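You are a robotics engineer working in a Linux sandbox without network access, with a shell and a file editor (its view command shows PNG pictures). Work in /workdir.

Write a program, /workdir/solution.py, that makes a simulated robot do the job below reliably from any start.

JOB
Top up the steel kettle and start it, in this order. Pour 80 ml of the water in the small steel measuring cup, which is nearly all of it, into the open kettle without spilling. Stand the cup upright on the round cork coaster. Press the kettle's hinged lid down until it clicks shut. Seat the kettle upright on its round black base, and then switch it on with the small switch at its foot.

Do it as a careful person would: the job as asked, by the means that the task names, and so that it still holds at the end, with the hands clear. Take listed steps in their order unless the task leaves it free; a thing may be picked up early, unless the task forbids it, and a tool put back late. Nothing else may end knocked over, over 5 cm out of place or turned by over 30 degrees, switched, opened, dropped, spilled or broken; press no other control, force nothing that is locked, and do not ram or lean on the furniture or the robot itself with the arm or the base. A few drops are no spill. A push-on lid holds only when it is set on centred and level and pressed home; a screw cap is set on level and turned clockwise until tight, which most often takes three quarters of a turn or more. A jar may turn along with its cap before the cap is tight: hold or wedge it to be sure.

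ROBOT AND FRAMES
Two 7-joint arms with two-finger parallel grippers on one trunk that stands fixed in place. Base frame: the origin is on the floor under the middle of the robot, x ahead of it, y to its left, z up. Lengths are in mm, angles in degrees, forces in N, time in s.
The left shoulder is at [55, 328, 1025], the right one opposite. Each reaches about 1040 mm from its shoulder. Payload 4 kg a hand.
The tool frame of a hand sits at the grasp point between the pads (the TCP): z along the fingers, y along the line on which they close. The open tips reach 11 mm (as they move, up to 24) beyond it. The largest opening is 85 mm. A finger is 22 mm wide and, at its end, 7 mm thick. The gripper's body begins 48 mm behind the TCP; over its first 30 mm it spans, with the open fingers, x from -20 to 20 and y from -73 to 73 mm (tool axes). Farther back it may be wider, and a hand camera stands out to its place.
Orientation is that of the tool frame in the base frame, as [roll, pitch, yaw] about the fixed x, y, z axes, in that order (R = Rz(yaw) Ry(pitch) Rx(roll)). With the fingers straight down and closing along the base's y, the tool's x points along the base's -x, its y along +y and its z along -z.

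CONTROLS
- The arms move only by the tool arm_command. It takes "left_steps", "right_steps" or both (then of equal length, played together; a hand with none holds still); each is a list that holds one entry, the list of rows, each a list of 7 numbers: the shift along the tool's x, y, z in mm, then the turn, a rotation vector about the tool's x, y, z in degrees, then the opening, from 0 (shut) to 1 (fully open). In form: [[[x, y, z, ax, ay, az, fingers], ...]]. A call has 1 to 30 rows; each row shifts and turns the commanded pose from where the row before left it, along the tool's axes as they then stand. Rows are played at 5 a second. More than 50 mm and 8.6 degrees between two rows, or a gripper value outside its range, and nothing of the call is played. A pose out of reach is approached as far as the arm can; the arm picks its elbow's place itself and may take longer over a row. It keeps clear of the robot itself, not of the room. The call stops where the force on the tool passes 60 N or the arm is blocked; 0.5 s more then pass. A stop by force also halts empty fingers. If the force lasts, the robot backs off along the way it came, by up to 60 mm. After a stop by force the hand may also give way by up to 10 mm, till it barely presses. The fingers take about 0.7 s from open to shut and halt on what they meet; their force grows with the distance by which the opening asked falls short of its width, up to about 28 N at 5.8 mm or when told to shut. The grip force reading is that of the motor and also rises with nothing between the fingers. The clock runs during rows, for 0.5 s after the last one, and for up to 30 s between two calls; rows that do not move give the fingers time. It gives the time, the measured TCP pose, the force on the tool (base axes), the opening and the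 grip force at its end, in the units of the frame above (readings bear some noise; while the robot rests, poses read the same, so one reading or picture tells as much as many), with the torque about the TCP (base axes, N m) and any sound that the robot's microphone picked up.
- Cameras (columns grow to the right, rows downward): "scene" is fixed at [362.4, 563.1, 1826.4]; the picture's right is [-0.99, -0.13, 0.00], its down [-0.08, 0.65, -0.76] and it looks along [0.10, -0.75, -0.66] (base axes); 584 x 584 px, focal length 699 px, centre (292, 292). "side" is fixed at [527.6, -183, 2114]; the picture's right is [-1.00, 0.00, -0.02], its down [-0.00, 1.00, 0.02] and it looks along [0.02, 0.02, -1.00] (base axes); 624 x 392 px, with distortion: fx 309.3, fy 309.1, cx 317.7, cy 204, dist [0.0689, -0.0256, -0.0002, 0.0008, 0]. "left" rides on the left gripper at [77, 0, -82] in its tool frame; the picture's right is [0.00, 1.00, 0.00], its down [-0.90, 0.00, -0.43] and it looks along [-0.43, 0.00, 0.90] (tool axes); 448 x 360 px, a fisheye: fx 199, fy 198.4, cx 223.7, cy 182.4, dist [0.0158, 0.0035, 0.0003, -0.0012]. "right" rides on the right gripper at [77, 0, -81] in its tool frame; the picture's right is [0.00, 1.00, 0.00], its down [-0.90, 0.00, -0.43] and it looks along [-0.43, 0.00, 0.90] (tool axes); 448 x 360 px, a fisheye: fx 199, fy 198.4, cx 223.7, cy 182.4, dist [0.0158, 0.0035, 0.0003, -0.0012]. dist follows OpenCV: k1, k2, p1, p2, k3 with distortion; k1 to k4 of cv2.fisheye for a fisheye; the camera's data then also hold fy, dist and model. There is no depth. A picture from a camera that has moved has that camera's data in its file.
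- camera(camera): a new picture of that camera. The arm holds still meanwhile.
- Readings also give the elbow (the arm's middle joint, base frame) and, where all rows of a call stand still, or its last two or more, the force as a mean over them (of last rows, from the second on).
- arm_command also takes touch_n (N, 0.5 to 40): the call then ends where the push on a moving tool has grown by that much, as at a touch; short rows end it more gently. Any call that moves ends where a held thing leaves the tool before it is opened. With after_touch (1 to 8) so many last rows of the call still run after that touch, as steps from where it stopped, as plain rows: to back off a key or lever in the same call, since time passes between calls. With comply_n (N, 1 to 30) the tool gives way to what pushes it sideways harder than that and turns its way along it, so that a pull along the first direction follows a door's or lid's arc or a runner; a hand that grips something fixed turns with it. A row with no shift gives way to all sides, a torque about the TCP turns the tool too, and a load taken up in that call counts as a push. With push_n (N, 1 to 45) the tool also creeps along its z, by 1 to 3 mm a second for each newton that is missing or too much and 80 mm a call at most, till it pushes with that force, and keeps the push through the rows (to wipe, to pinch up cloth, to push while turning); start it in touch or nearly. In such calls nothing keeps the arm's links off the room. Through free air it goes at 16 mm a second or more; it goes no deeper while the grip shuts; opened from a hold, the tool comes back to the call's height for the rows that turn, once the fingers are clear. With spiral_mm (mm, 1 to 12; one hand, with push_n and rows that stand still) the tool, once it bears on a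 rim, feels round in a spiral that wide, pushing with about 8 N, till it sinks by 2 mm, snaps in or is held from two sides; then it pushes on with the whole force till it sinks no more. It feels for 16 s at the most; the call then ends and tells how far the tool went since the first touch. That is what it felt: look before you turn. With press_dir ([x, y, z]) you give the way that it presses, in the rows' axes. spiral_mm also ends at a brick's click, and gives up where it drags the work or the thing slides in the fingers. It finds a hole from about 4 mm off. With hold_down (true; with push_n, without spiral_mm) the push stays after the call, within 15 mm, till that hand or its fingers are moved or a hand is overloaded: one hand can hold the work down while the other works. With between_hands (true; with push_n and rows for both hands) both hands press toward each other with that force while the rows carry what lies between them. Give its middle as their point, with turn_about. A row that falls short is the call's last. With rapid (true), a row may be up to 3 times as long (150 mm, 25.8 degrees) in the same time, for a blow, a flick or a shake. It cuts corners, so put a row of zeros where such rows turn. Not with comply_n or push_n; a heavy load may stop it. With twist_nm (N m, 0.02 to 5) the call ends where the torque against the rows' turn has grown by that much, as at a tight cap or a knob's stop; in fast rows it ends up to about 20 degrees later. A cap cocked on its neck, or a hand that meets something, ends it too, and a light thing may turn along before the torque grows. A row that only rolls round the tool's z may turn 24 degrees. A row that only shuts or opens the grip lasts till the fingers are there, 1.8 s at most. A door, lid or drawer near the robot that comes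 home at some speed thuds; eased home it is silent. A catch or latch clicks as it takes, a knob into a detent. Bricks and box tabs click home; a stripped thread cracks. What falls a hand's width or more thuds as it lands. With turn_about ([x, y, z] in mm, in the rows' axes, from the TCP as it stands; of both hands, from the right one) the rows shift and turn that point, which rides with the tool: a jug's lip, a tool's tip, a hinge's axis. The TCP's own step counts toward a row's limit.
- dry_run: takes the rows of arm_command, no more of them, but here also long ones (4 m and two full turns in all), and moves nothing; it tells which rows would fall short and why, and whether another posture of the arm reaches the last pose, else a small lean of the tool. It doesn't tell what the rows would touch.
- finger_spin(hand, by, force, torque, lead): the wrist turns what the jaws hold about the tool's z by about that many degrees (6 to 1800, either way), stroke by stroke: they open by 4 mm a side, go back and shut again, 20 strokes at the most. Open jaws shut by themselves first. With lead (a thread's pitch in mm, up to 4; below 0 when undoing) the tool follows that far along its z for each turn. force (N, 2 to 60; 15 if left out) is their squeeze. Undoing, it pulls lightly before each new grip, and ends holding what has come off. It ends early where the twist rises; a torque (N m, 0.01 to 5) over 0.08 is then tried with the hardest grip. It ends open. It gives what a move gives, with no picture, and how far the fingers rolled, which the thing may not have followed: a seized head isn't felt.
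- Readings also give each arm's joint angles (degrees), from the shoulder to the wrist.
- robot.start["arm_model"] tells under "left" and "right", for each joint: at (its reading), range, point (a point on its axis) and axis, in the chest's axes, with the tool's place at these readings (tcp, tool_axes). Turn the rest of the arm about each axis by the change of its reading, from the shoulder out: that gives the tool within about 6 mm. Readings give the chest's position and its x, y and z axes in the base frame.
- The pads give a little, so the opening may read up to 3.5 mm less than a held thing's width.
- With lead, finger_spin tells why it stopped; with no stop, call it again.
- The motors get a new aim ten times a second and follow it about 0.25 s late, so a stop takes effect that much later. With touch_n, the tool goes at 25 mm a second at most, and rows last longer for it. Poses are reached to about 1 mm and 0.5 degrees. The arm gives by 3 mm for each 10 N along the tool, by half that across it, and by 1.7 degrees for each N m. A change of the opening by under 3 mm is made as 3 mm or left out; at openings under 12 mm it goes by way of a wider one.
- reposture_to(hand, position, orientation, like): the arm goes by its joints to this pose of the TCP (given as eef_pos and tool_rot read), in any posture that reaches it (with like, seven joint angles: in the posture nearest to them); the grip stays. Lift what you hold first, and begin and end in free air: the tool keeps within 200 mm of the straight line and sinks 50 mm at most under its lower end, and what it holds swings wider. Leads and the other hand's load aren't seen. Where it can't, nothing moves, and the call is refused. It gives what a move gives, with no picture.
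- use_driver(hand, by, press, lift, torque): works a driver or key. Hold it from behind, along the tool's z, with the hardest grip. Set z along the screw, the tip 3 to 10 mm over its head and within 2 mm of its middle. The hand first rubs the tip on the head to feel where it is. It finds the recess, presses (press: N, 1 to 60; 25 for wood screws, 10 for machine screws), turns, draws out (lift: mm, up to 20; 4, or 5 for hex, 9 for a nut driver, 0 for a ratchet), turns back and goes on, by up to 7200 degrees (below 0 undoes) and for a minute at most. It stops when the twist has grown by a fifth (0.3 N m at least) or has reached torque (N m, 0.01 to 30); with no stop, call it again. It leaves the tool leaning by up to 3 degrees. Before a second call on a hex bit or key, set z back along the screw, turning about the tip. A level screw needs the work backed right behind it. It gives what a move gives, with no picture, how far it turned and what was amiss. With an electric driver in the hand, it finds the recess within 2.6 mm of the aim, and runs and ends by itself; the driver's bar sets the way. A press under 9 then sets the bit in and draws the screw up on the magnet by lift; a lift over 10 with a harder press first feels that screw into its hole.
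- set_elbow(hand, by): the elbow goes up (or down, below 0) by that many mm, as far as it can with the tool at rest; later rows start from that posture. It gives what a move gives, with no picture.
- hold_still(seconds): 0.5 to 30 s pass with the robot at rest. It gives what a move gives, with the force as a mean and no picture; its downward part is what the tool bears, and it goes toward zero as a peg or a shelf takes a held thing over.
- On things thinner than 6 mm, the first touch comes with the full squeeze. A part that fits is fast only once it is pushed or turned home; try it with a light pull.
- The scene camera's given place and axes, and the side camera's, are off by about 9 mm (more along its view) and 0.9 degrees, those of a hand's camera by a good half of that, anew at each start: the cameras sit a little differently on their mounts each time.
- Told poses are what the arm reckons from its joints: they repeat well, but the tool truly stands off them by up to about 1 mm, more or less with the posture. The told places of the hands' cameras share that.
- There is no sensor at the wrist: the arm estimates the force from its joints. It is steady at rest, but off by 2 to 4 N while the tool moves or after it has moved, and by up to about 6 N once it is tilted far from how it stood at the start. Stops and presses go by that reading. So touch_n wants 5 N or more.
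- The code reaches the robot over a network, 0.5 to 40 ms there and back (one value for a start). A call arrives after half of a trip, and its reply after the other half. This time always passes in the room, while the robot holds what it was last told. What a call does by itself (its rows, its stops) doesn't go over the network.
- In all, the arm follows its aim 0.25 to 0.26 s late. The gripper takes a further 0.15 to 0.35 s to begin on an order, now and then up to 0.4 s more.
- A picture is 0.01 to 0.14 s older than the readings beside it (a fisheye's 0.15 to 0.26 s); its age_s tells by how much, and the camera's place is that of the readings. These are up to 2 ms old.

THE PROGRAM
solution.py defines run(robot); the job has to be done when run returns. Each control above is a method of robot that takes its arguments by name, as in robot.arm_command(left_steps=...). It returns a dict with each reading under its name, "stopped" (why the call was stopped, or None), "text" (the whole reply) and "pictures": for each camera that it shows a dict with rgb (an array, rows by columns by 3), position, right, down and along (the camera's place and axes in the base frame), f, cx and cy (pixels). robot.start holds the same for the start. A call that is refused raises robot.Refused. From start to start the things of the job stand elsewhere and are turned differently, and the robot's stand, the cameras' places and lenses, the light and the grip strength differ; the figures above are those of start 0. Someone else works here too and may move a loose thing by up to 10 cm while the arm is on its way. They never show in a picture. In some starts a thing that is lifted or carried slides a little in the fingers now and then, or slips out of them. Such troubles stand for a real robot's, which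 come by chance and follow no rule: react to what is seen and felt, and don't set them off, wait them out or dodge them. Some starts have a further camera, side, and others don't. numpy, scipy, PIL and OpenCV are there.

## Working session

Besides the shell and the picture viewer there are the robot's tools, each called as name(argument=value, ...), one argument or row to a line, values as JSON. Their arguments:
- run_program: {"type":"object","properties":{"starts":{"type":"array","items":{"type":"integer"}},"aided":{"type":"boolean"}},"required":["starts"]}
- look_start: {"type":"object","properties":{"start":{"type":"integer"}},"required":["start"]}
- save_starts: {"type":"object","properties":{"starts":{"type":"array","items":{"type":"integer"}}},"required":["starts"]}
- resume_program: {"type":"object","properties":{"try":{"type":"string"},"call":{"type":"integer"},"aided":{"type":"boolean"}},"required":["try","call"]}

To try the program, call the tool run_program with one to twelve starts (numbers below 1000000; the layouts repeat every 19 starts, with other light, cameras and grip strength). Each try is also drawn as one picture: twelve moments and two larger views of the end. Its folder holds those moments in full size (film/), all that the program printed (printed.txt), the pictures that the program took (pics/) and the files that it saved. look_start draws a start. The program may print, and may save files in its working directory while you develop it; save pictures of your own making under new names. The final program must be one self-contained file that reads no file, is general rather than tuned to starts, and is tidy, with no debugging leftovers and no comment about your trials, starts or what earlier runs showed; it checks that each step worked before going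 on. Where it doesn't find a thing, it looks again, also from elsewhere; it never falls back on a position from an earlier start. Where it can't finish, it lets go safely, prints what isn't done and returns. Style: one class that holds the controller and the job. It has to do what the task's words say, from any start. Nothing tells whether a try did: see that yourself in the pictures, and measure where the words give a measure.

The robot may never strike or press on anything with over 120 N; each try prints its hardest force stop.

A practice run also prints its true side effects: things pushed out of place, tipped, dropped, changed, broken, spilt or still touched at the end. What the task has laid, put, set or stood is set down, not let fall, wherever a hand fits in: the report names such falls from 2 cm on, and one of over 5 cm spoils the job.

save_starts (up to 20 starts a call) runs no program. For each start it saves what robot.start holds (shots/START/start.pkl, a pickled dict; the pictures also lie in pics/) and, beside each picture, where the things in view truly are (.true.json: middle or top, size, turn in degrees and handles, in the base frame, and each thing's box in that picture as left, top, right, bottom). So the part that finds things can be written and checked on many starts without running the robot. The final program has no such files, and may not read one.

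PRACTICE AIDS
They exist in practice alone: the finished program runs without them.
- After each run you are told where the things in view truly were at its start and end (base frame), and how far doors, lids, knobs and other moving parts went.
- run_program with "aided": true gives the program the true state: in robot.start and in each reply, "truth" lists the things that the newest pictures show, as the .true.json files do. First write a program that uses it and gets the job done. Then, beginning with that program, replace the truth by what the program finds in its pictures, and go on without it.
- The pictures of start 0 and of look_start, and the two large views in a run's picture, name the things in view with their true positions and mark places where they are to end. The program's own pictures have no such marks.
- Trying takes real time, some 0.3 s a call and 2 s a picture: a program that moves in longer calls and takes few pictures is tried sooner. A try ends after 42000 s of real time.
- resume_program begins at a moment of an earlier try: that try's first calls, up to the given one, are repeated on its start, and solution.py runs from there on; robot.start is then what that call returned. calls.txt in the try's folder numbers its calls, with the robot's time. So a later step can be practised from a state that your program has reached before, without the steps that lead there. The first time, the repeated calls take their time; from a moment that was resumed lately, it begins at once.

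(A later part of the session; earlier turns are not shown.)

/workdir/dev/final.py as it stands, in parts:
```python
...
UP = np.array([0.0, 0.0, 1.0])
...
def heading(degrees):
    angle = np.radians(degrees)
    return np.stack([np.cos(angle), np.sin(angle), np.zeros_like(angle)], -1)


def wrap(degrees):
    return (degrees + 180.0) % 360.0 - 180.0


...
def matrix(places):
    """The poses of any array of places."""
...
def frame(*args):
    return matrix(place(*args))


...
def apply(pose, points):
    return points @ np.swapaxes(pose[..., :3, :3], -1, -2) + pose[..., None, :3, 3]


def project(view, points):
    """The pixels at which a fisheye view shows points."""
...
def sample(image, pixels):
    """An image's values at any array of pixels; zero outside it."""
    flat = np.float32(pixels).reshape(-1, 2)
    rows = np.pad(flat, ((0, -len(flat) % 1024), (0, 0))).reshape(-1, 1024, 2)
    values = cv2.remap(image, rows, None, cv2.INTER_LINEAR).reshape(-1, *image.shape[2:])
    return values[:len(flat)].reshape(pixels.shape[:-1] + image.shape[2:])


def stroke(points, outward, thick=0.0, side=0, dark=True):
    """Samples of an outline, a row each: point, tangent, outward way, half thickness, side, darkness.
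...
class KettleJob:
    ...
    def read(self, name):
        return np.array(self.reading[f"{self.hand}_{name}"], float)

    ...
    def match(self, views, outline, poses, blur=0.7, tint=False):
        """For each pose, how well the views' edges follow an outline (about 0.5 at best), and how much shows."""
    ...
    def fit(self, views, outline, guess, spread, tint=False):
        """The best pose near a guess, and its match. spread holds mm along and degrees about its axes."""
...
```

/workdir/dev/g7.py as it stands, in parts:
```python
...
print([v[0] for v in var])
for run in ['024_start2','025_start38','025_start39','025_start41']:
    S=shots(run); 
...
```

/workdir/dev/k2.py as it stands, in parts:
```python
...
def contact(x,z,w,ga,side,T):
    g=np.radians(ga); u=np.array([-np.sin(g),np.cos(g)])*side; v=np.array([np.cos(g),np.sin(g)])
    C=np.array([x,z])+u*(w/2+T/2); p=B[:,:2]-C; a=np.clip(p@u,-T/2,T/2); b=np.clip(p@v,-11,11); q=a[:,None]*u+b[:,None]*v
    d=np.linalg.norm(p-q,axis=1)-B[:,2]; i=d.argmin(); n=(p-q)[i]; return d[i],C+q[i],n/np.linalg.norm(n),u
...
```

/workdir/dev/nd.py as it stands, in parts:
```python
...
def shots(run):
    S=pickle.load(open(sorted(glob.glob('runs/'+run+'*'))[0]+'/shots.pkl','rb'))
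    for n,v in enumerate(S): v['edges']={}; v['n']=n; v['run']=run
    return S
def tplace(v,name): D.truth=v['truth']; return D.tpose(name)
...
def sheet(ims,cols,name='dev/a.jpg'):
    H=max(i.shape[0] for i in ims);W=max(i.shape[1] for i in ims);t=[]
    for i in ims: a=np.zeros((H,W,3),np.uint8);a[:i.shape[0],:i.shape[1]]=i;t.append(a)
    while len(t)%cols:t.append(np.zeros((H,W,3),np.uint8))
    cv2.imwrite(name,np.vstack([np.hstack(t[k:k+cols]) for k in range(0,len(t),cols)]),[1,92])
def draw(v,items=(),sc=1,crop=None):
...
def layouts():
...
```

```bash
cd /workdir; cat runs/036_start60/printed.txt; cat runs/035_start60/printed.txt; grep -n "seat_kettle\|grip" runs/026_start60/log.txt | head -30; python dev/k2.py
```

```text
[216.42359456   0.32624807  35.1673963  129.19485338]
in t 251.9 [1.  0.7 0.4] yaw -0 tilt 0 w 80.2 0.2 1.7
rolled t 253.5 [0.8 0.6 0.1] yaw -0 tilt 0 w 80.2 0.0 0.0
shut t 254.8 [0.2 0.8 2.6] yaw -0 tilt 0 w 61.2 15.8 1.5
MOVED kettle [490.0, -345.0, 1012.0] -71.0 -> [491.0, -345.0, 1039.0] -71.0 t 257.4 step 0
lift t 257.4 [0.6 1.4 2.3] yaw -0 tilt 2 w 60.9 19.0 -13.7
MOVED kettle [491.0, -345.0, 1039.0] -71.0 -> [492.0, -345.0, 1066.0] -72.0 t 258.5 step 0
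[ 480. -315.  965.  289.] t 258.5 [0.8 2.8 2.8] yaw -1 tilt 2 w 60.9 18.7 -13.9
MOVED kettle [492.0, -345.0, 1066.0] -72.0 -> [553.0, -371.0, 1065.0] -85.0 t 260.5 step 0
[ 545. -341.  965.  277.] t 260.5 [0.6 4.5 2.3] yaw -2 tilt 2 w 60.9 19.3 -13.3
MOVED kettle [553.0, -371.0, 1065.0] -85.0 -> [611.0, -398.0, 1071.0] -96.0 t 263.8 step 0
[ 611. -366.  965.  265.] t 263.8 [0.4 3.3 2.6] yaw -2 tilt 2 w 60.9 18.6 -14.6
MOVED kettle [611.0, -398.0, 1071.0] -96.0 -> [623.0, -393.0, 1067.0] -120.0 t 267.1 step 0
[ 637. -366.  965.  241.] t 267.1 [-0.4  2.2  3.2] yaw -1 tilt 2 w 60.9 18.2 -12.1
MOVED kettle [623.0, -393.0, 1067.0] -120.0 -> [639.0, -387.0, 1065.0] -146.0 t 269.3 step 0
[ 663. -366.  965.  216.] t 269.3 [-0.2  5.1  2.5] yaw -3 tilt 2 w 60.9 18.0 -13.5
MOVED kettle [639.0, -387.0, 1065.0] -146.0 -> [715.0, -386.0, 1064.0] -145.0 t 271.3 step 0
[ 740. -366.  965.  216.] t 271.3 [-0.   2.5  2.4] yaw -2 tilt 2 w 60.9 18.8 -13.2
MOVED kettle [715.0, -386.0, 1064.0] -145.0 -> [714.0, -385.0, 1030.0] -143.0 t 277.0 step 0
down t 277.0 [0.3 0.8 3. ] yaw 0 tilt 2 w 60.5 18.2 -5.9
open t 279.4 [-0.  -0.3  4.2] yaw -1 tilt 0 w 79.9 0.0 1.6
unrolled t 281.0 [ 1.3 -0.3  4.7] yaw -1 tilt 0 w 79.9 0.0 2.3
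back t 282.5 [ 1.2 55.1  3.8] yaw -1 tilt 0 w 80.2 0.0 0.3
[-1.57380984  1.00216677  0.        ]
t 282 fill None pics 15
[216.42359456   0.32624807  35.1673963  129.19485338]
in t 251.7 [-0.3 -0.3  0.8] yaw -0 tilt 0 w 80.2 0.1 1.7
rolled t 253.2 [-0.8 -0.2  0.6] yaw 0 tilt 0 w 80.2 0.1 -0.2
t 255 fill None pics 3
Traceback (most recent call last):
  File "solution.py", line 1145, in run
    d.take(60); show('shut')
    ~~~~~~^^^^
  File "solution.py", line 242, in take
    raise RuntimeError("the fingers missed the handle")
RuntimeError: the fingers missed the handle
16:  93.1 grip take_cup/check_grip cup #11 0.32 seen [ 2.1  0.1 -2.   1.2 -8.1 -0.4] left [-0.3  0.2 -2.1] tilt 8 w 18.0 23.9
19: 100.7 grip pour/check_grip cup #12 0.28 seen [  2.9   0.5  -5.1  -0.1 -11.6  -0.5] left [-0.2 -0.2 -2.5] tilt 12 w 18.0 23.3
23: 107.1 grip pour/check_grip cup #15 0.30 seen [ 1.8  1.4 -4.5 -0.4 -4.8 -0.2] left [-0.7 -0.5 -2.3] tilt 20 w 18.0 23.4
27: 133.2 grip pour/check_grip cup #20 0.28 seen [ 1.   0.1 -1.9 -0.2 -2.1 -0.8] left [-0.5 -0.5 -2.4] tilt 2 w 18.0 23.4
32: 139.3 grip put_cup/check_grip cup #23 0.32 seen [ 0.4  0.5 -2.5  0.2 -1.3 -0.9] left [-0.8 -0.4 -1.4] tilt 2 w 18.0 23.5
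47: 188.3 plan seat_kettle/locate 0.00 [  0.  26. 183.] {}
48: 189.4 search seat_kettle/locate kettle #32 right 0.56 [-1.6 -1.3  0.  -0.5]
49: 191.2 plan seat_kettle/turn_kettle 0.18 [290.   5.] {}
51: 210.3 plan seat_kettle/locate 0.01 [-15.  15. 207.] {}
52: 222.0 search seat_kettle/locate base #34 right 0.51 [ 740.1 -366.5  914.   150.9]
53: 222.0 search seat_kettle blender #35 right 0.35 [-1.7 -1.9  0.   0. ]
54: 222.0 plan seat_kettle/locate 0.00 [  0.  29. 240.] {}
55: 227.2 search seat_kettle/locate kettle #36 right 0.53 [-1.8 -0.1  0.   0.3]
56: 228.8 plan seat_kettle 0.62 [  5.  16. 217.   0.  72. 125.] {'left appliances': 11}
57: 246.1 confirm seat_kettle/confirm kettle #37 0.51 fit [ 0.1  0.2  0.  -0.7] used [-1.7 -0.1  0.   0.3]
58: 249.1 confirm seat_kettle/confirm kettle #38 0.47 fit [-1.6  0.3  0.   0.3] used [-1.7 -0.1  0.   0.3]
59: 253.8 grip seat_kettle/check_grip kettle #39 0.52 seen [ 1.9  0.1  1.3 -1.1  0.4  3.7] left [ 1.  -0.9  1.4] tilt 2 w 47.9 21.0
60: 260.9 grip seat_kettle/check_grip kettle #40 0.31 seen [-0.   2.6 -3.   1.1  0.2  1.2] left [  6.4  18.2 -19.1] tilt 7 w 50.7 22.2
61: 267.3 STOP seat_kettle stopped in row 12 (right hand): the force on the tool changed by as much as was asked; the commanded pose now 
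62: 272.7 plan seat_kettle/locate 0.00 [ -3.  30. 178.] {}
63: 282.6 search seat_kettle/locate kettle #41 right 0.25 [ 101.9 -186.1 -149.    87.8]
64: 282.6 plan seat_kettle/locate 0.72 None {}
65: 284.5 plan seat_kettle/locate 0.63 None {}
73: 339.6 plan seat_kettle/locate 0.77 None {}
81: 395.4 plan seat_kettle/locate 0.54 None {}
89: 452.8 plan seat_kettle/locate 0.63 None {'wall cabinets': 18}
97: 507.4 plan seat_kettle/locate 0.51 None {}
105: 561.8 plan seat_kettle/locate 0.63 None {'wall cabinets': 15}
113: 619.8 plan seat_kettle/locate 0.56 None {}
121: 672.7 plan seat_kettle/locate 0.29 None {}
7 38 118 x 123.6 w 68.3 carried 5.3 motor 11.2 open80 gap 1.2 open70 -0.4
7 38 122 x 122.7 w 70.8 carried 7.6 motor 9.0 open80 gap -1.4 open70 -0.8
7 38 126 x 122.2 w 68.8 carried 20.1 motor -0.1 open80 gap -5.0 open70 -2.5
7 38 130 x 121.9 w 63.5 carried 21.1 motor -0.1 open80 gap -8.8 open70 -6.0
7 38 134 x 121.7 w 58.5 carried 22.2 motor 0.2 open80 gap -11.4 open70 -9.6
7 42 118 x 124.0 w 59.7 carried 3.4 motor 15.1 open80 gap 3.8 open70 1.8
7 42 122 x 123.4 w 60.9 carried 5.1 motor 13.4 open80 gap 0.8 open70 1.2
7 42 126 x 122.5 w 62.9 carried 7.7 motor 11.1 open80 gap -2.9 open70 -0.3
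7 42 130 x 121.8 w 61.7 carried 22.8 motor -0.1 open80 gap -6.7 open70 -3.8
7 42 134 x 121.5 w 57.1 carried 24.2 motor 0.1 open80 gap -10.6 open70 -7.6
7 46 118 x 124.2 w 53.0 carried 2.3 motor 19.1 open80 gap 6.5 open70 4.2
7 46 122 x 123.7 w 53.6 carried 3.5 motor 17.6 open80 gap 3.1 open70 3.4
7 46 126 x 123.0 w 54.7 carried 5.8 motor 15.9 open80 gap -0.8 open70 1.9
7 46 130 x 122.0 w 56.7 carried 8.8 motor 13.2 open80 gap -4.6 open70 -1.7
7 46 134 x 121.4 w 55.5 carried 26.6 motor -0.1 open80 gap -8.5 open70 -5.5
10 38 118 x 123.6 w 68.3 carried 5.3 motor 11.2 open80 gap 0.5 open70 -0.4
10 38 122 x 122.7 w 70.8 carried 7.6 motor 9.0 open80 gap -3.1 open70 -0.8
10 38 126 x 122.7 w 65.0 carried 21.7 motor -1.0 open80 gap -6.9 open70 -4.1
10 38 130 x 122.7 w 59.1 carried 21.7 motor -0.2 open80 gap -10.9 open70 -7.8
10 38 134 x 145.9 w -10.0 carried 159.2 motor 17984894159221540.0 open80 gap -11.3 open70 -11.3
10 42 118 x 124.0 w 59.7 carried 3.4 motor 15.1 open80 gap 2.9 open70 1.8
10 42 122 x 123.4 w 60.9 carried 5.1 motor 13.4 open80 gap -0.9 open70 1.2
10 42 126 x 122.5 w 62.9 carried 7.7 motor 11.1 open80 gap -4.7 open70 -1.7
10 42 130 x 122.3 w 59.0 carried 25.1 motor -1.6 open80 gap -8.7 open70 -5.6
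10 42 134 x 122.4 w 53.3 carried 25.7 motor -0.6 open80 gap -11.4 open70 -9.5
10 46 118 x 124.2 w 53.0 carried 2.3 motor 19.1 open80 gap 5.2 open70 4.2
10 46 122 x 123.7 w 53.6 carried 3.5 motor 17.6 open80 gap 1.3 open70 3.4
10 46 126 x 123.0 w 54.7 carried 5.8 motor 15.9 open80 gap -2.6 open70 0.4
10 46 130 x 120.5 w 61.3 carried 32.6 motor -6.8 open80 gap -6.5 open70 -3.2
10 46 134 x 122.0 w 53.1 carried 29.1 motor -2.0 open80 gap -10.5 open70 -7.4/workdir/dev/k2.py:9: RuntimeWarning: invalid value encountered in divide
  d=np.linalg.norm(p-q,axis=1)-B[:,2]; i=d.argmin(); n=(p-q)[i]; return d[i],C+q[i],n/np.linalg.norm(n),u
```

View /workdir/runs/036_start60/film.png

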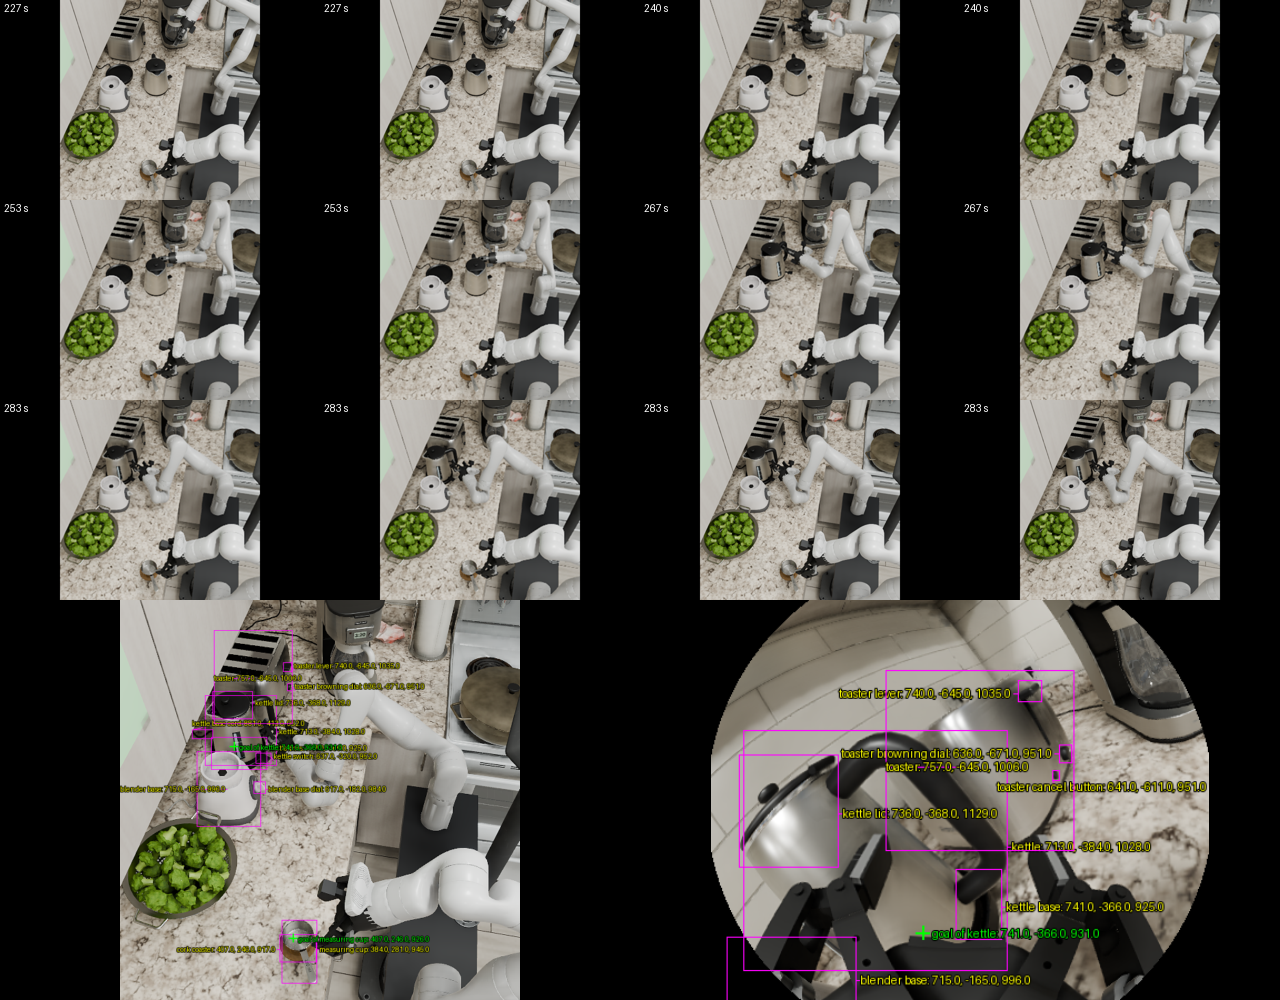

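```bash
cd /workdir; cp -r dev/q dev/q_bak1; python - <<'E'
exec(open('/workdir/dev/nd.py').read())
for n,w in enumerate(layouts()): print(n,*[(k[:2],w[k][[0,1,3]].round().astype(int).tolist() if k in('kettle','cup') else w[k][:2].round().astype(int).tolist()) for k in ('kettle','cup','base','coaster')])
E
python - <<'E' 2>/dev/null
src=open('/workdir/dev/k2.py').read().split('for T in')[0]; exec(src)
for x,z,ga in ((124,114,58),(124,114,62),(124,112,66),(123.5,118,52),(123,122,47),(122.7,125,42),(123,124,43)):
    print(x,z,ga,[ [round(contact(x,z,w,ga,sd,8)[0],1) for sd in (1,-1)] for w in (66,70,74)])
E
```

```text
0 ('ke', [536, -376, 227]) ('cu', [441, -204, 359]) ('ba', [841, -416]) ('co', [504, -3])
1 ('ke', [570, -350, 180]) ('cu', [486, -206, 106]) ('ba', [841, -366]) ('co', [473, 237])
2 ('ke', [542, -255, 184]) ('cu', [516, -66, 94]) ('ba', [791, -366]) ('co', [454, 152])
3 ('ke', [481, -315, 192]) ('cu', [381, -133, 48]) ('ba', [741, -366]) ('co', [406, 248])
4 ('ke', [542, -309, 174]) ('cu', [396, -56, 278]) ('ba', [791, -366]) ('co', [433, 63])
5 ('ke', [470, -350, 180]) ('cu', [361, -192, 347]) ('ba', [741, -366]) ('co', [402, 5])
6 ('ke', [481, -368, 230]) ('cu', [506, -152, 342]) ('ba', [791, -366]) ('co', [515, 109])
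7 ('ke', [478, -296, 202]) ('cu', [360, -74, 40]) ('ba', [778, -385]) ('co', [419, 108])
8 ('ke', [520, -400, 180]) ('cu', [591, -253, 106]) ('ba', [791, -416]) ('co', [450, 44])
9 ('ke', [502, -281, 194]) ('cu', [471, -16, 254]) ('ba', [791, -366]) ('co', [470, 142])
10 ('ke', [470, -350, 180]) ('cu', [402, -196, 109]) ('ba', [741, -366]) ('co', [443, 221])
11 ('ke', [534, -385, 172]) ('cu', [609, -206, 164]) ('ba', [841, -366]) ('co', [513, -21])
12 ('ke', [494, -323, 178]) ('cu', [555, 103, 257]) ('ba', [791, -366]) ('co', [419, 174])
13 ('ke', [544, -370, 182]) ('cu', [519, -158, 55]) ('ba', [878, -384]) ('co', [470, 235])
14 ('ke', [479, -282, 242]) ('cu', [502, -100, 180]) ('ba', [791, -366]) ('co', [519, 25])
15 ('ke', [470, -350, 180]) ('cu', [378, -185, 22]) ('ba', [741, -366]) ('co', [476, 13])
16 ('ke', [470, -350, 180]) ('cu', [372, -182, 8]) ('ba', [741, -366]) ('co', [364, 65])
17 ('ke', [470, -350, 180]) ('cu', [446, -128, 234]) ('ba', [741, -366]) ('co', [436, 261])
18 ('ke', [529, -385, 181]) ('cu', [526, -117, 247]) ('ba', [841, -366]) ('co', [571, 116])
124 114 58 [[np.float64(10.5), np.float64(9.6)], [np.float64(12.1), np.float64(11.2)], [np.float64(13.6), np.float64(12.9)]]
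124 114 62 [[np.float64(12.5), np.float64(11.5)], [np.float64(14.2), np.float64(13.2)], [np.float64(15.8), np.float64(14.9)]]
124 112 66 [[np.float64(14.5), np.float64(13.2)], [np.float64(16.2), np.float64(15.0)], [np.float64(18.0), np.float64(16.7)]]
123.5 118 52 [[np.float64(7.2), np.float64(6.3)], [np.float64(8.5), np.float64(7.8)], [np.float64(9.7), np.float64(9.3)]]
123 122 47 [[np.float64(3.8), np.float64(3.3)], [np.float64(4.7), np.float64(4.7)], [np.float64(4.9), np.float64(6.1)]]
122.7 125 42 [[np.float64(-0.0), np.float64(0.4)], [np.float64(0.1), np.float64(1.6)], [np.float64(-0.8), np.float64(2.9)]]
123 124 43 [[np.float64(0.7), np.float64(1.2)], [np.float64(1.4), np.float64(2.5)], [np.float64(0.6), np.float64(3.7)]]
```

```bash
cd /workdir; cat > dev/m1.py <<'E'
exec(open('/workdir/dev/nd.py').read())
ims=[]
for run in ['025_start38','025_start39','025_start41','026_start57','026_start58','026_start60','026_start61','026_start62','026_start63']:
    S=shots(run); c=[v for v in S if v['tag'].endswith('cup/locate')][:1]+[v for v in S if v['tag'].endswith('cup/confirm')][:1]
    for v in c: ims.append(cv2.resize(draw(v,[(j.CUP_RIM[::9],matrix(tplace(v,'cup')))],1),None,fx=0.62,fy=0.62,interpolation=cv2.INTER_AREA))
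sheet(ims,6)
E
python dev/m1.py
```

```text
(no output)
```

View /workdir/dev/a.jpg

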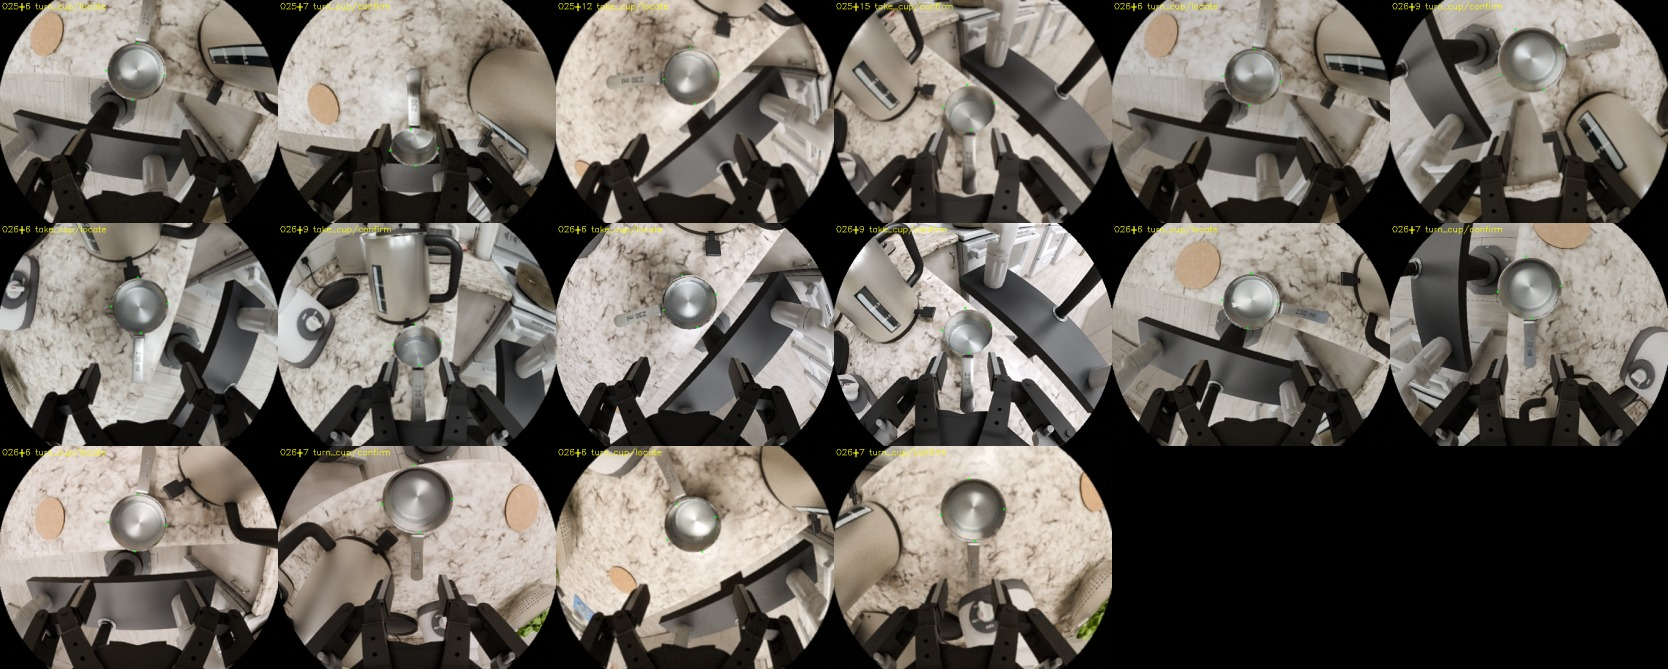

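```bash
cd /workdir; cat > dev/m2.py <<'E'
exec(open('/workdir/dev/nd.py').read())
RUNS=['024_start2','025_start38','025_start39','025_start41','026_start57','026_start58','026_start60','026_start61','026_start62','026_start63']
AZ=np.arange(0,360,2.0)
def edge(a,b,side): 
    along=np.outer(np.arange(a,b,3),heading(0))-2*UP; return stroke(along+8.7*heading(side),heading(side))
def prof(v,c,cuts,blur,tint=False):
    P=frame(c,AZ); return np.array([[j.match([v],edge(a,b,s),P,blur,tint)[0] for s in(90,-90)] for a,b in zip(cuts,cuts[1:])])
def band(e): return np.maximum(e.min(1),(-e).min(1)).mean(0)
crit={'old':lambda v,c:j.match([v],j.OUTLINES['cup'][1],frame(c,AZ),1.5)[0],
 'b1':lambda v,c:band(prof(v,c,(46,122),0.7)),
 'b1w':lambda v,c:band(prof(v,c,(46,122),1.5)),
 'b2':lambda v,c:band(prof(v,c,(46,84,122),0.7)),
 'b2w':lambda v,c:band(prof(v,c,(46,84,122),1.5)),
 'b3':lambda v,c:band(prof(v,c,(46,71,96,122),0.7)),
 'b2t':lambda v,c:band(prof(v,c,(46,84,122),0.7))+band(prof(v,c,(46,84,122),1.5,True)),
 'd1':lambda v,c:prof(v,c,(46,122),0.7).min(1).mean(0)}
print(' '*22,*['%-10s'%k for k in crit])
for run in RUNS:
    S=shots(run); groups=[]
    sv=[v for v in S if v['tag'].endswith('survey')]; groups+=[sv[k:k+6] for k in range(0,min(len(sv),18),6)]
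    groups+=[[v] for v in S if v['tag'].endswith('cup/locate')]
    for g in groups:
        t=tplace(g[-1],'cup')
        if abs(t[2]-968)>6: continue
        p,sc=j.fit(g,j.CUP_RIM,matrix(t),(4,4,0,0,0,0)); out=[]
        for k,f in crit.items():
            s=np.mean([f(v,p[:3,3]) for v in g],0); near=abs(wrap(AZ-t[3]))<9; out.append('%.2f/%.2f%s'%(s[near].max(),s[~near].max(),'!' if s[near].max()<s[~near].max()*1.3 else ' '))
        print(run[4:],'#%2d'%g[-1]['n'],len(g),'r%.2f'%sc,*out)
E
python dev/m2.py
```

```text
                       old        b1         b1w        b2         b2w        b3         b2t        d1        
start2 # 5 6 r0.25 0.16/0.08  0.39/0.09  0.31/0.07  0.40/0.07  0.31/0.05  0.39/0.08  0.44/0.10  0.39/0.07 
start2 # 6 1 r0.43 0.05/0.03  0.04/0.13! 0.03/0.09! 0.07/0.13! 0.04/0.09! 0.13/0.13! 0.13/0.16! 0.04/0.13!
start2 #26 1 r0.44 0.00/0.04! 0.00/0.13! 0.00/0.11! 0.01/0.14! 0.01/0.11! 0.00/0.13! 0.02/0.20! 0.00/0.13!
start38 # 5 6 r0.27 0.21/0.17! 0.41/0.19  0.26/0.10  0.41/0.17  0.26/0.09  0.41/0.19  0.44/0.18  0.41/0.04 
start38 # 6 1 r0.43 0.10/0.09! 0.09/0.17! 0.09/0.18! 0.09/0.11! 0.07/0.13! 0.09/0.12! 0.13/0.15! 0.09/0.17!
start38 # 8 1 r0.36 0.12/0.07  0.13/0.18! 0.13/0.19! 0.10/0.11! 0.12/0.11! 0.09/0.11! 0.13/0.14! 0.13/0.18!
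start38 #28 1 r0.45 0.09/0.07! 0.11/0.11! 0.08/0.10! 0.08/0.18! 0.06/0.14! 0.06/0.17! 0.11/0.20! 0.11/0.11!
start39 # 5 6 r0.27 0.11/0.13! 0.18/0.12  0.15/0.07  0.17/0.11  0.14/0.08  0.16/0.10  0.19/0.15! 0.18/0.10 
start41 # 5 6 r0.28 0.09/0.05  0.17/0.16! 0.15/0.15! 0.18/0.16! 0.15/0.14! 0.17/0.14! 0.24/0.16  0.17/0.16!
start41 #11 6 r0.29 0.10/0.05  0.25/0.15  0.20/0.12  0.24/0.13  0.19/0.11  0.23/0.13  0.27/0.14  0.25/0.13 
start41 #12 1 r0.42 0.05/0.07! 0.07/0.14! 0.08/0.15! 0.09/0.14! 0.08/0.15! 0.10/0.13! 0.17/0.17! 0.07/0.14!
start41 #32 1 r0.39 0.05/0.06! 0.09/0.18! 0.06/0.16! 0.04/0.18! 0.04/0.15! 0.05/0.18! 0.09/0.22! 0.09/0.18!
start57 # 5 6 r0.26 0.18/0.15! 0.34/0.17  0.20/0.08  0.34/0.15  0.20/0.08  0.34/0.14  0.37/0.17  0.34/0.04 
start57 #19 6 r0.19 0.12/0.06  0.24/0.08  0.17/0.06  0.24/0.07  0.17/0.05  0.25/0.10  0.29/0.09  0.24/0.03 
start57 #27 6 r0.20 0.15/0.14! 0.29/0.15  0.16/0.08  0.29/0.15  0.16/0.08  0.29/0.14  0.29/0.15  0.29/0.02 
start57 # 6 1 r0.32 0.08/0.11! 0.17/0.19! 0.13/0.19! 0.16/0.13! 0.13/0.13! 0.13/0.12! 0.16/0.17! 0.17/0.19!
start57 # 7 1 r0.26 0.00/0.06! 0.00/0.07! 0.00/0.06! 0.00/0.13! 0.00/0.12! 0.00/0.12! 0.00/0.16! 0.00/0.06!
start57 # 8 1 r0.36 0.09/0.10! 0.19/0.18! 0.14/0.19! 0.16/0.14! 0.14/0.14! 0.17/0.13  0.17/0.19! 0.19/0.18!
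start57 #10 1 r0.36 0.09/0.12! 0.16/0.19! 0.14/0.19! 0.14/0.14! 0.12/0.15! 0.12/0.12! 0.15/0.18! 0.16/0.19!
start57 #11 1 r0.33 0.03/0.08! 0.07/0.08! 0.06/0.06! 0.07/0.16! 0.06/0.12! 0.07/0.10! 0.09/0.17! 0.07/0.08!
start57 #12 1 r0.37 0.10/0.11! 0.16/0.22! 0.12/0.21! 0.14/0.14! 0.12/0.15! 0.15/0.17! 0.14/0.21! 0.16/0.22!
start57 #20 1 r0.25 0.07/0.10! 0.18/0.17! 0.15/0.18! 0.14/0.15! 0.13/0.15! 0.15/0.13! 0.16/0.18! 0.18/0.17!
start57 #21 1 r0.19 0.04/0.08! 0.06/0.08! 0.06/0.08! 0.06/0.17! 0.06/0.14! 0.06/0.10! 0.08/0.19! 0.06/0.08!
start57 #28 1 r0.18 0.08/0.10! 0.13/0.20! 0.18/0.21! 0.14/0.16! 0.16/0.16! 0.13/0.17! 0.17/0.21! 0.13/0.20!
start57 #36 1 r0.37 0.12/0.12! 0.12/0.18! 0.09/0.20! 0.12/0.15! 0.09/0.16! 0.13/0.15! 0.12/0.21! 0.12/0.18!
start57 #38 1 r0.37 0.12/0.08  0.10/0.14! 0.12/0.15! 0.10/0.13! 0.11/0.14! 0.08/0.12! 0.10/0.18! 0.10/0.14!
start57 #58 1 r0.37 0.12/0.05  0.13/0.12! 0.09/0.11! 0.10/0.12! 0.09/0.11! 0.09/0.11! 0.15/0.17! 0.13/0.12!
start58 # 5 6 r0.27 0.12/0.12! 0.22/0.12  0.18/0.09  0.21/0.12  0.17/0.09  0.21/0.11  0.26/0.13  0.22/0.10 
start58 # 6 1 r0.39 0.15/0.08  0.04/0.18! 0.04/0.16! 0.04/0.18! 0.03/0.16! 0.05/0.16! 0.02/0.21! 0.04/0.18!
start58 #26 1 r0.39 0.05/0.10! 0.05/0.11! 0.08/0.09! 0.06/0.12! 0.07/0.11! 0.06/0.13! 0.13/0.13! 0.05/0.11!
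start60 # 5 6 r0.29 0.08/0.05  0.19/0.16! 0.16/0.15! 0.20/0.14  0.16/0.13! 0.19/0.14  0.27/0.15  0.19/0.16!
start60 #47 6 r0.31 0.04/0.03  0.11/0.06  0.05/0.05! 0.11/0.06  0.05/0.05! 0.11/0.06  0.13/0.07  0.11/0.04 
start60 #53 6 r0.31 0.05/0.04! 0.13/0.06  0.07/0.05  0.12/0.07  0.07/0.06! 0.14/0.07  0.12/0.08  0.13/0.03 
start60 # 6 1 r0.46 0.07/0.07! 0.05/0.13! 0.03/0.14! 0.06/0.13! 0.04/0.14! 0.10/0.14! 0.18/0.15! 0.05/0.13!
start60 #26 1 r0.47 0.09/0.06  0.18/0.23! 0.15/0.19! 0.07/0.24! 0.10/0.19! 0.06/0.21! 0.09/0.28! 0.01/0.23!
start61 # 5 6 r0.32 0.15/0.07  0.30/0.09  0.23/0.08  0.30/0.09  0.23/0.07  0.30/0.08  0.34/0.12  0.15/0.01 
start61 # 6 1 r0.41 0.14/0.13! 0.05/0.15! 0.06/0.17! 0.05/0.14! 0.06/0.14! 0.05/0.13! 0.27/0.19  0.05/0.08!
start61 # 8 1 r0.36 0.09/0.08! 0.08/0.10! 0.09/0.11! 0.10/0.14! 0.11/0.15! 0.09/0.12! 0.11/0.19! 0.08/0.10!
start61 #28 1 r0.44 0.09/0.08! 0.10/0.09! 0.08/0.08! 0.11/0.09! 0.08/0.09! 0.11/0.10! 0.17/0.12  0.10/0.09!
start62 # 5 6 r0.22 0.13/0.09  0.09/0.11! 0.04/0.07! 0.09/0.09! 0.04/0.05! 0.11/0.10! 0.11/0.10! 0.01/0.04!
start62 # 6 1 r0.44 0.17/0.08  0.07/0.20! 0.09/0.16! 0.07/0.15! 0.06/0.13! 0.09/0.20! 0.09/0.15! 0.07/0.15!
start62 # 8 1 r0.38 0.13/0.09  0.14/0.14! 0.14/0.14! 0.12/0.13! 0.10/0.14! 0.10/0.12! 0.12/0.15! 0.14/0.12!
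start62 #28 1 r0.42 0.09/0.05  0.12/0.12! 0.09/0.11! 0.11/0.14! 0.08/0.12! 0.08/0.13! 0.11/0.19! 0.12/0.12!
start63 # 5 6 r0.32 0.24/0.14  0.47/0.12  0.32/0.08  0.47/0.11  0.32/0.07  0.46/0.13  0.52/0.15  0.47/0.03 
start63 # 6 1 r0.48 0.18/0.05  0.11/0.14! 0.08/0.12! 0.12/0.12! 0.08/0.11! 0.12/0.12! 0.16/0.16! 0.11/0.14!
start63 # 8 1 r0.45 0.15/0.09  0.14/0.11  0.14/0.10  0.14/0.10  0.14/0.09  0.13/0.10  0.17/0.14! 0.14/0.11 
start63 #28 1 r0.43 0.12/0.05  0.09/0.11! 0.10/0.11! 0.07/0.12! 0.07/0.10! 0.08/0.15! 0.09/0.16! 0.09/0.11!
```

```bash
cd /workdir; cat > dev/m3.py <<'E'
exec(open('/workdir/dev/nd.py').read())
ims=[]
xs,ys=np.meshgrid(np.arange(-50,140,0.5),np.arange(-25,25,0.5))
for run,ns in [('026_start58',(6,26,9)),('026_start61',(6,7,28)),('026_start62',(6,7,28)),('026_start63',(6,7,28)),('026_start60',(6,26,9)),('025_start38',(6,7,8))]:
    S=shots(run)
    for n in ns:
        v=S[n]; t=tplace(v,'cup'); p,sc=j.fit([v],j.CUP_RIM,matrix(t),(4,4,0,0,0,0))
        pts=np.stack([xs,ys,0*xs-2],-1); im=sample(v['rgb'],project(v,apply(p,pts)))[...,::-1].copy()
        for x in range(40,130,10):
            for y in(-8.7,8.7): cv2.circle(im,(int((x+50)*2),int(round((y+25)*2))),1,(0,255,0),-1)
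        cv2.putText(im,run[-2:]+'#%d'%n,(3,14),0,0.45,(0,0,255),1); ims.append(im)
sheet(ims,3)
E
python dev/m3.py
```

```text
(no output)
```

View /workdir/dev/a.jpg

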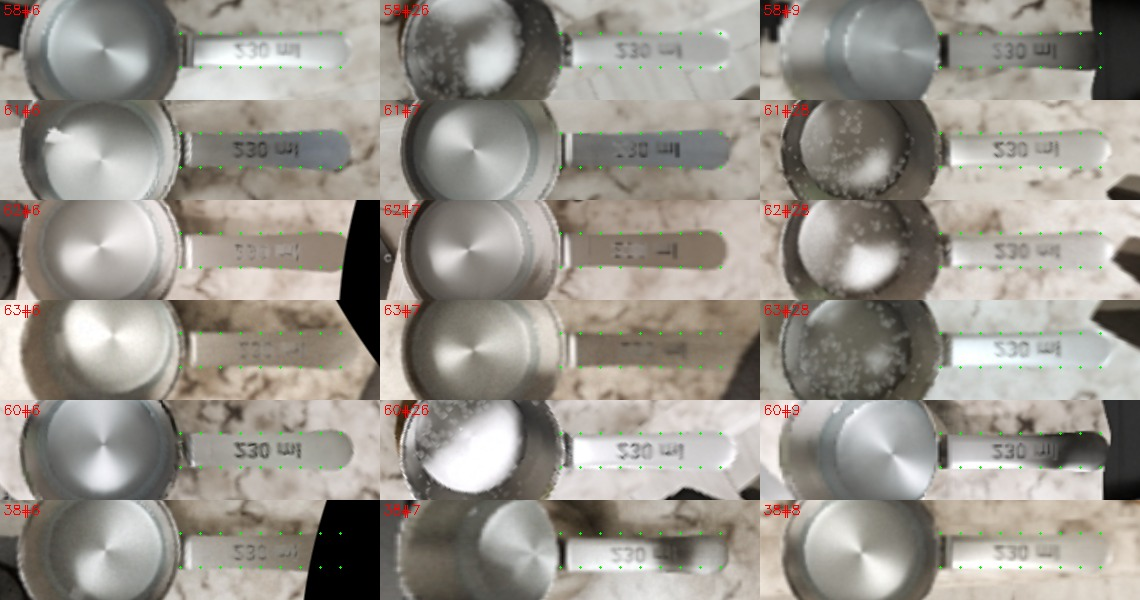

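```bash
cd /workdir; cat > dev/m4.py <<'E'
exec(open('/workdir/dev/nd.py').read())
RUNS=['024_start2','025_start38','025_start39','025_start41','026_start57','026_start58','026_start60','026_start61','026_start62','026_start63']
AZ=np.arange(0,360,2.0)
def even(v,c,inner=5.5,outer=13,chroma=3,sat=8,mode=0):
    pts=np.stack(np.meshgrid(np.arange(48,120,2.0),[-outer,-inner,inner,outer],-2),-1).reshape(-1,3)
    px=project(v,apply(frame(c,AZ),pts)).reshape(len(AZ),4,-1,2)
    lab=cv2.cvtColor(np.float32(v['rgb'])/255,cv2.COLOR_RGB2Lab)*np.float32([2.5,2.5*chroma,2.5*chroma])
    s=sample(lab,px); free=sample(v['free'],px).min(1)
    d=norm(np.diff(s,axis=1),axis=-1); d=d/(d+sat)
    if mode==0: e=np.minimum(d[:,0],d[:,2])-d[:,1]
    elif mode==1: e=(d[:,0]+d[:,2])/2-d[:,1]
    elif mode==2: return np.minimum(((d[:,0]-d[:,1])*free).mean(1),((d[:,2]-d[:,1])*free).mean(1))
    return (e*free).mean(1)
crit={'old':lambda v,c:j.match([v],j.OUTLINES['cup'][1],frame(c,AZ),1.5)[0],
 'e0':lambda v,c:even(v,c),'e2':lambda v,c:even(v,c,mode=2),'e2 s16':lambda v,c:even(v,c,mode=2,sat=16),'e2 c1':lambda v,c:even(v,c,mode=2,chroma=1),
 'e2 i6.3':lambda v,c:even(v,c,6.3,12.5,mode=2),'e2 i4':lambda v,c:even(v,c,4,12,mode=2),'e0 i6.3':lambda v,c:even(v,c,6.3,12.5)}
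if __name__=='__main__':
  print(' '*22,*['%-10s'%k for k in crit])
  for run in RUNS:
    S=shots(run); groups=[]
    sv=[v for v in S if v['tag'].endswith('survey')]; groups+=[sv[k:k+6] for k in range(0,min(len(sv),18),6)]
    groups+=[[v] for v in S if v['tag'].endswith('cup/locate')][:3]
    for g in groups:
        t=tplace(g[-1],'cup')
        if abs(t[2]-968)>6: continue
        p,sc=j.fit(g,j.CUP_RIM,matrix(t),(4,4,0,0,0,0)); out=[]
        for k,f in crit.items():
            s=np.mean([f(v,p[:3,3]) for v in g],0); near=abs(wrap(AZ-t[3]))<9; out.append('%.2f/%.2f%s'%(s[near].max(),s[~near].max(),'!' if s[near].max()<max(s[~near].max()*1.3,0.02) else ' '))
        print(run[4:],'#%2d'%g[-1]['n'],len(g),'r%.2f'%sc,*out)
E
python dev/m4.py
```

```text
                       old        e0         e2         e2 s16     e2 c1      e2 i6.3    e2 i4      e0 i6.3   
start2 # 5 6 r0.25 0.16/0.08  0.12/-0.02  0.13/0.03  0.15/0.04  0.17/0.06  0.04/0.01  0.21/0.04  0.03/-0.05 
start2 # 6 1 r0.43 0.05/0.03  -0.02/0.03! -0.02/0.08! -0.02/0.08! -0.06/0.10! -0.04/0.06! 0.04/0.12! -0.04/0.00!
start2 #26 1 r0.44 0.00/0.04! 0.00/0.04! 0.00/0.10! 0.00/0.09! 0.00/0.11! 0.00/0.06! 0.00/0.10! 0.00/0.02!
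start38 # 5 6 r0.27 0.21/0.17! 0.16/-0.03  0.17/0.00  0.20/0.00  0.23/0.01  0.12/-0.00  0.24/0.04  0.10/-0.04 
start38 # 6 1 r0.43 0.10/0.09! 0.10/0.06  0.13/0.10! 0.16/0.10  0.13/0.11! 0.10/0.08! 0.14/0.09  0.05/0.04 
start38 # 8 1 r0.36 0.12/0.07  -0.07/0.12! -0.04/0.16! -0.06/0.15! -0.10/0.19! -0.06/0.11! 0.02/0.12! -0.09/0.08!
start38 #28 1 r0.45 0.09/0.07! -0.00/0.10! 0.01/0.12! 0.01/0.12! -0.03/0.17! -0.01/0.09! 0.12/0.16! -0.01/0.08!
start39 # 5 6 r0.27 0.11/0.13! 0.14/-0.05  0.15/-0.00  0.16/0.00  0.15/0.00  0.11/-0.03  0.22/0.03  0.09/-0.07 
start41 # 5 6 r0.28 0.09/0.05  0.11/-0.02  0.12/0.01  0.13/0.02  0.08/0.01  0.05/-0.02  0.23/0.04  0.04/-0.03 
start41 #11 6 r0.29 0.10/0.05  0.12/-0.05  0.12/0.00  0.13/-0.00  0.09/0.00  0.06/-0.02  0.24/0.02  0.05/-0.07 
start41 #12 1 r0.42 0.05/0.07! 0.23/-0.01  0.24/0.07  0.27/0.08  0.19/0.07  0.19/0.04  0.29/0.11  0.17/-0.02 
start41 #32 1 r0.39 0.05/0.06! 0.08/0.03  0.08/0.10! 0.08/0.09! -0.00/0.11! 0.00/0.08! 0.12/0.12! 0.00/-0.00!
start57 # 5 6 r0.26 0.18/0.15! 0.11/-0.03  0.13/0.00  0.13/0.00  0.16/0.00  0.08/-0.01  0.17/0.03  0.06/-0.05 
start57 #19 6 r0.19 0.12/0.06  0.10/-0.01  0.11/0.02  0.13/0.02  0.17/0.01  0.08/-0.00  0.17/0.04  0.06/-0.02 
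start57 #27 6 r0.20 0.15/0.14! 0.07/-0.01  0.09/-0.00  0.10/-0.00  0.11/-0.00  0.02/-0.01! 0.19/0.04  0.01/-0.02!
start57 # 6 1 r0.32 0.08/0.11! 0.08/0.04  0.09/0.11! 0.11/0.10! 0.11/0.10! 0.04/0.08! 0.13/0.12! 0.02/0.02!
start57 # 7 1 r0.26 0.00/0.06! 0.00/0.02! 0.00/0.10! 0.00/0.11! 0.00/0.11! 0.00/0.08! 0.00/0.13! 0.00/0.04!
start57 # 8 1 r0.36 0.09/0.10! 0.06/0.02  0.09/0.09! 0.11/0.08  0.10/0.09! 0.04/0.03  0.17/0.15! 0.02/0.00!
start58 # 5 6 r0.27 0.12/0.12! 0.10/-0.04  0.11/0.01  0.13/0.01  0.18/0.01  0.05/-0.02  0.20/0.03  0.03/-0.07 
start58 # 6 1 r0.39 0.15/0.08  -0.11/0.05! -0.09/0.10! -0.13/0.10! -0.10/0.15! -0.11/0.07! -0.01/0.13! -0.14/0.01!
start58 #26 1 r0.39 0.05/0.09! -0.01/0.05! -0.01/0.09! -0.01/0.09! -0.02/0.10! -0.05/0.09! 0.09/0.12! -0.06/0.02!
start60 # 5 6 r0.29 0.08/0.05  0.12/-0.00  0.13/0.03  0.15/0.03  0.10/0.03  0.08/0.01  0.21/0.05  0.06/-0.02 
start60 #47 6 r0.31 0.04/0.03  0.02/-0.03! 0.02/-0.01! 0.01/-0.00! 0.03/-0.01  -0.01/-0.03! 0.07/0.02  -0.02/-0.05!
start60 #53 6 r0.31 0.05/0.04! -0.02/-0.04! -0.01/-0.01! -0.01/-0.00! -0.03/-0.00! -0.05/-0.02! 0.04/0.02  -0.06/-0.07!
start60 # 6 1 r0.46 0.07/0.07! 0.33/0.02  0.33/0.07  0.36/0.08  0.30/0.08  0.28/0.07  0.30/0.12  0.28/0.01 
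start60 #26 1 r0.47 0.09/0.06  0.07/0.03  0.07/0.07! 0.08/0.07! -0.06/0.09! -0.00/0.08! 0.18/0.13  -0.00/0.01!
start61 # 5 6 r0.32 0.15/0.07  0.08/-0.03  0.08/0.00  0.11/0.01  0.10/-0.00  0.06/-0.00  0.14/0.02  0.05/-0.03 
start61 # 6 1 r0.41 0.14/0.13! 0.45/0.05  0.46/0.12  0.52/0.14  0.50/0.17  0.34/0.08  0.36/0.17  0.33/0.02 
start61 # 8 1 r0.36 0.09/0.08! 0.13/0.07  0.13/0.14! 0.12/0.12! 0.10/0.18! 0.16/0.08  0.13/0.14! 0.15/0.02 
start61 #28 1 r0.44 0.09/0.08! -0.03/0.03! -0.02/0.12! -0.03/0.12! -0.04/0.14! -0.05/0.09! 0.02/0.14! -0.06/0.05!
start62 # 5 6 r0.22 0.13/0.09  0.17/-0.01  0.19/0.01  0.20/0.01  0.22/0.01  0.12/-0.00  0.25/0.03  0.10/-0.02 
start62 # 6 1 r0.44 0.17/0.08  0.37/0.05  0.40/0.13  0.42/0.13  0.47/0.14  0.43/0.08  0.33/0.09  0.40/0.03 
start62 # 8 1 r0.38 0.13/0.09  0.12/0.14! 0.12/0.16! 0.13/0.19! 0.11/0.22! 0.07/0.11! 0.09/0.16! 0.07/0.09!
start62 #28 1 r0.42 0.09/0.05  0.01/-0.00! 0.02/0.07! 0.01/0.08! -0.01/0.10! 0.01/0.06! 0.08/0.10! 0.01/-0.02!
start63 # 5 6 r0.32 0.24/0.14  0.21/-0.05  0.22/-0.01  0.26/-0.01  0.27/-0.00  0.17/-0.04  0.29/0.05  0.16/-0.09 
start63 # 6 1 r0.48 0.18/0.05  0.26/0.02  0.28/0.07  0.33/0.07  0.34/0.10  0.26/0.05  0.31/0.07  0.24/-0.00 
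start63 # 8 1 r0.45 0.15/0.09  -0.06/0.10! -0.05/0.15! -0.07/0.15! -0.05/0.17! -0.08/0.10! -0.02/0.16! -0.08/0.04!
start63 #28 1 r0.43 0.12/0.05  -0.00/0.04! 0.01/0.11! 0.01/0.12! -0.06/0.14! 0.02/0.10! 0.04/0.14! 0.02/0.04!
```

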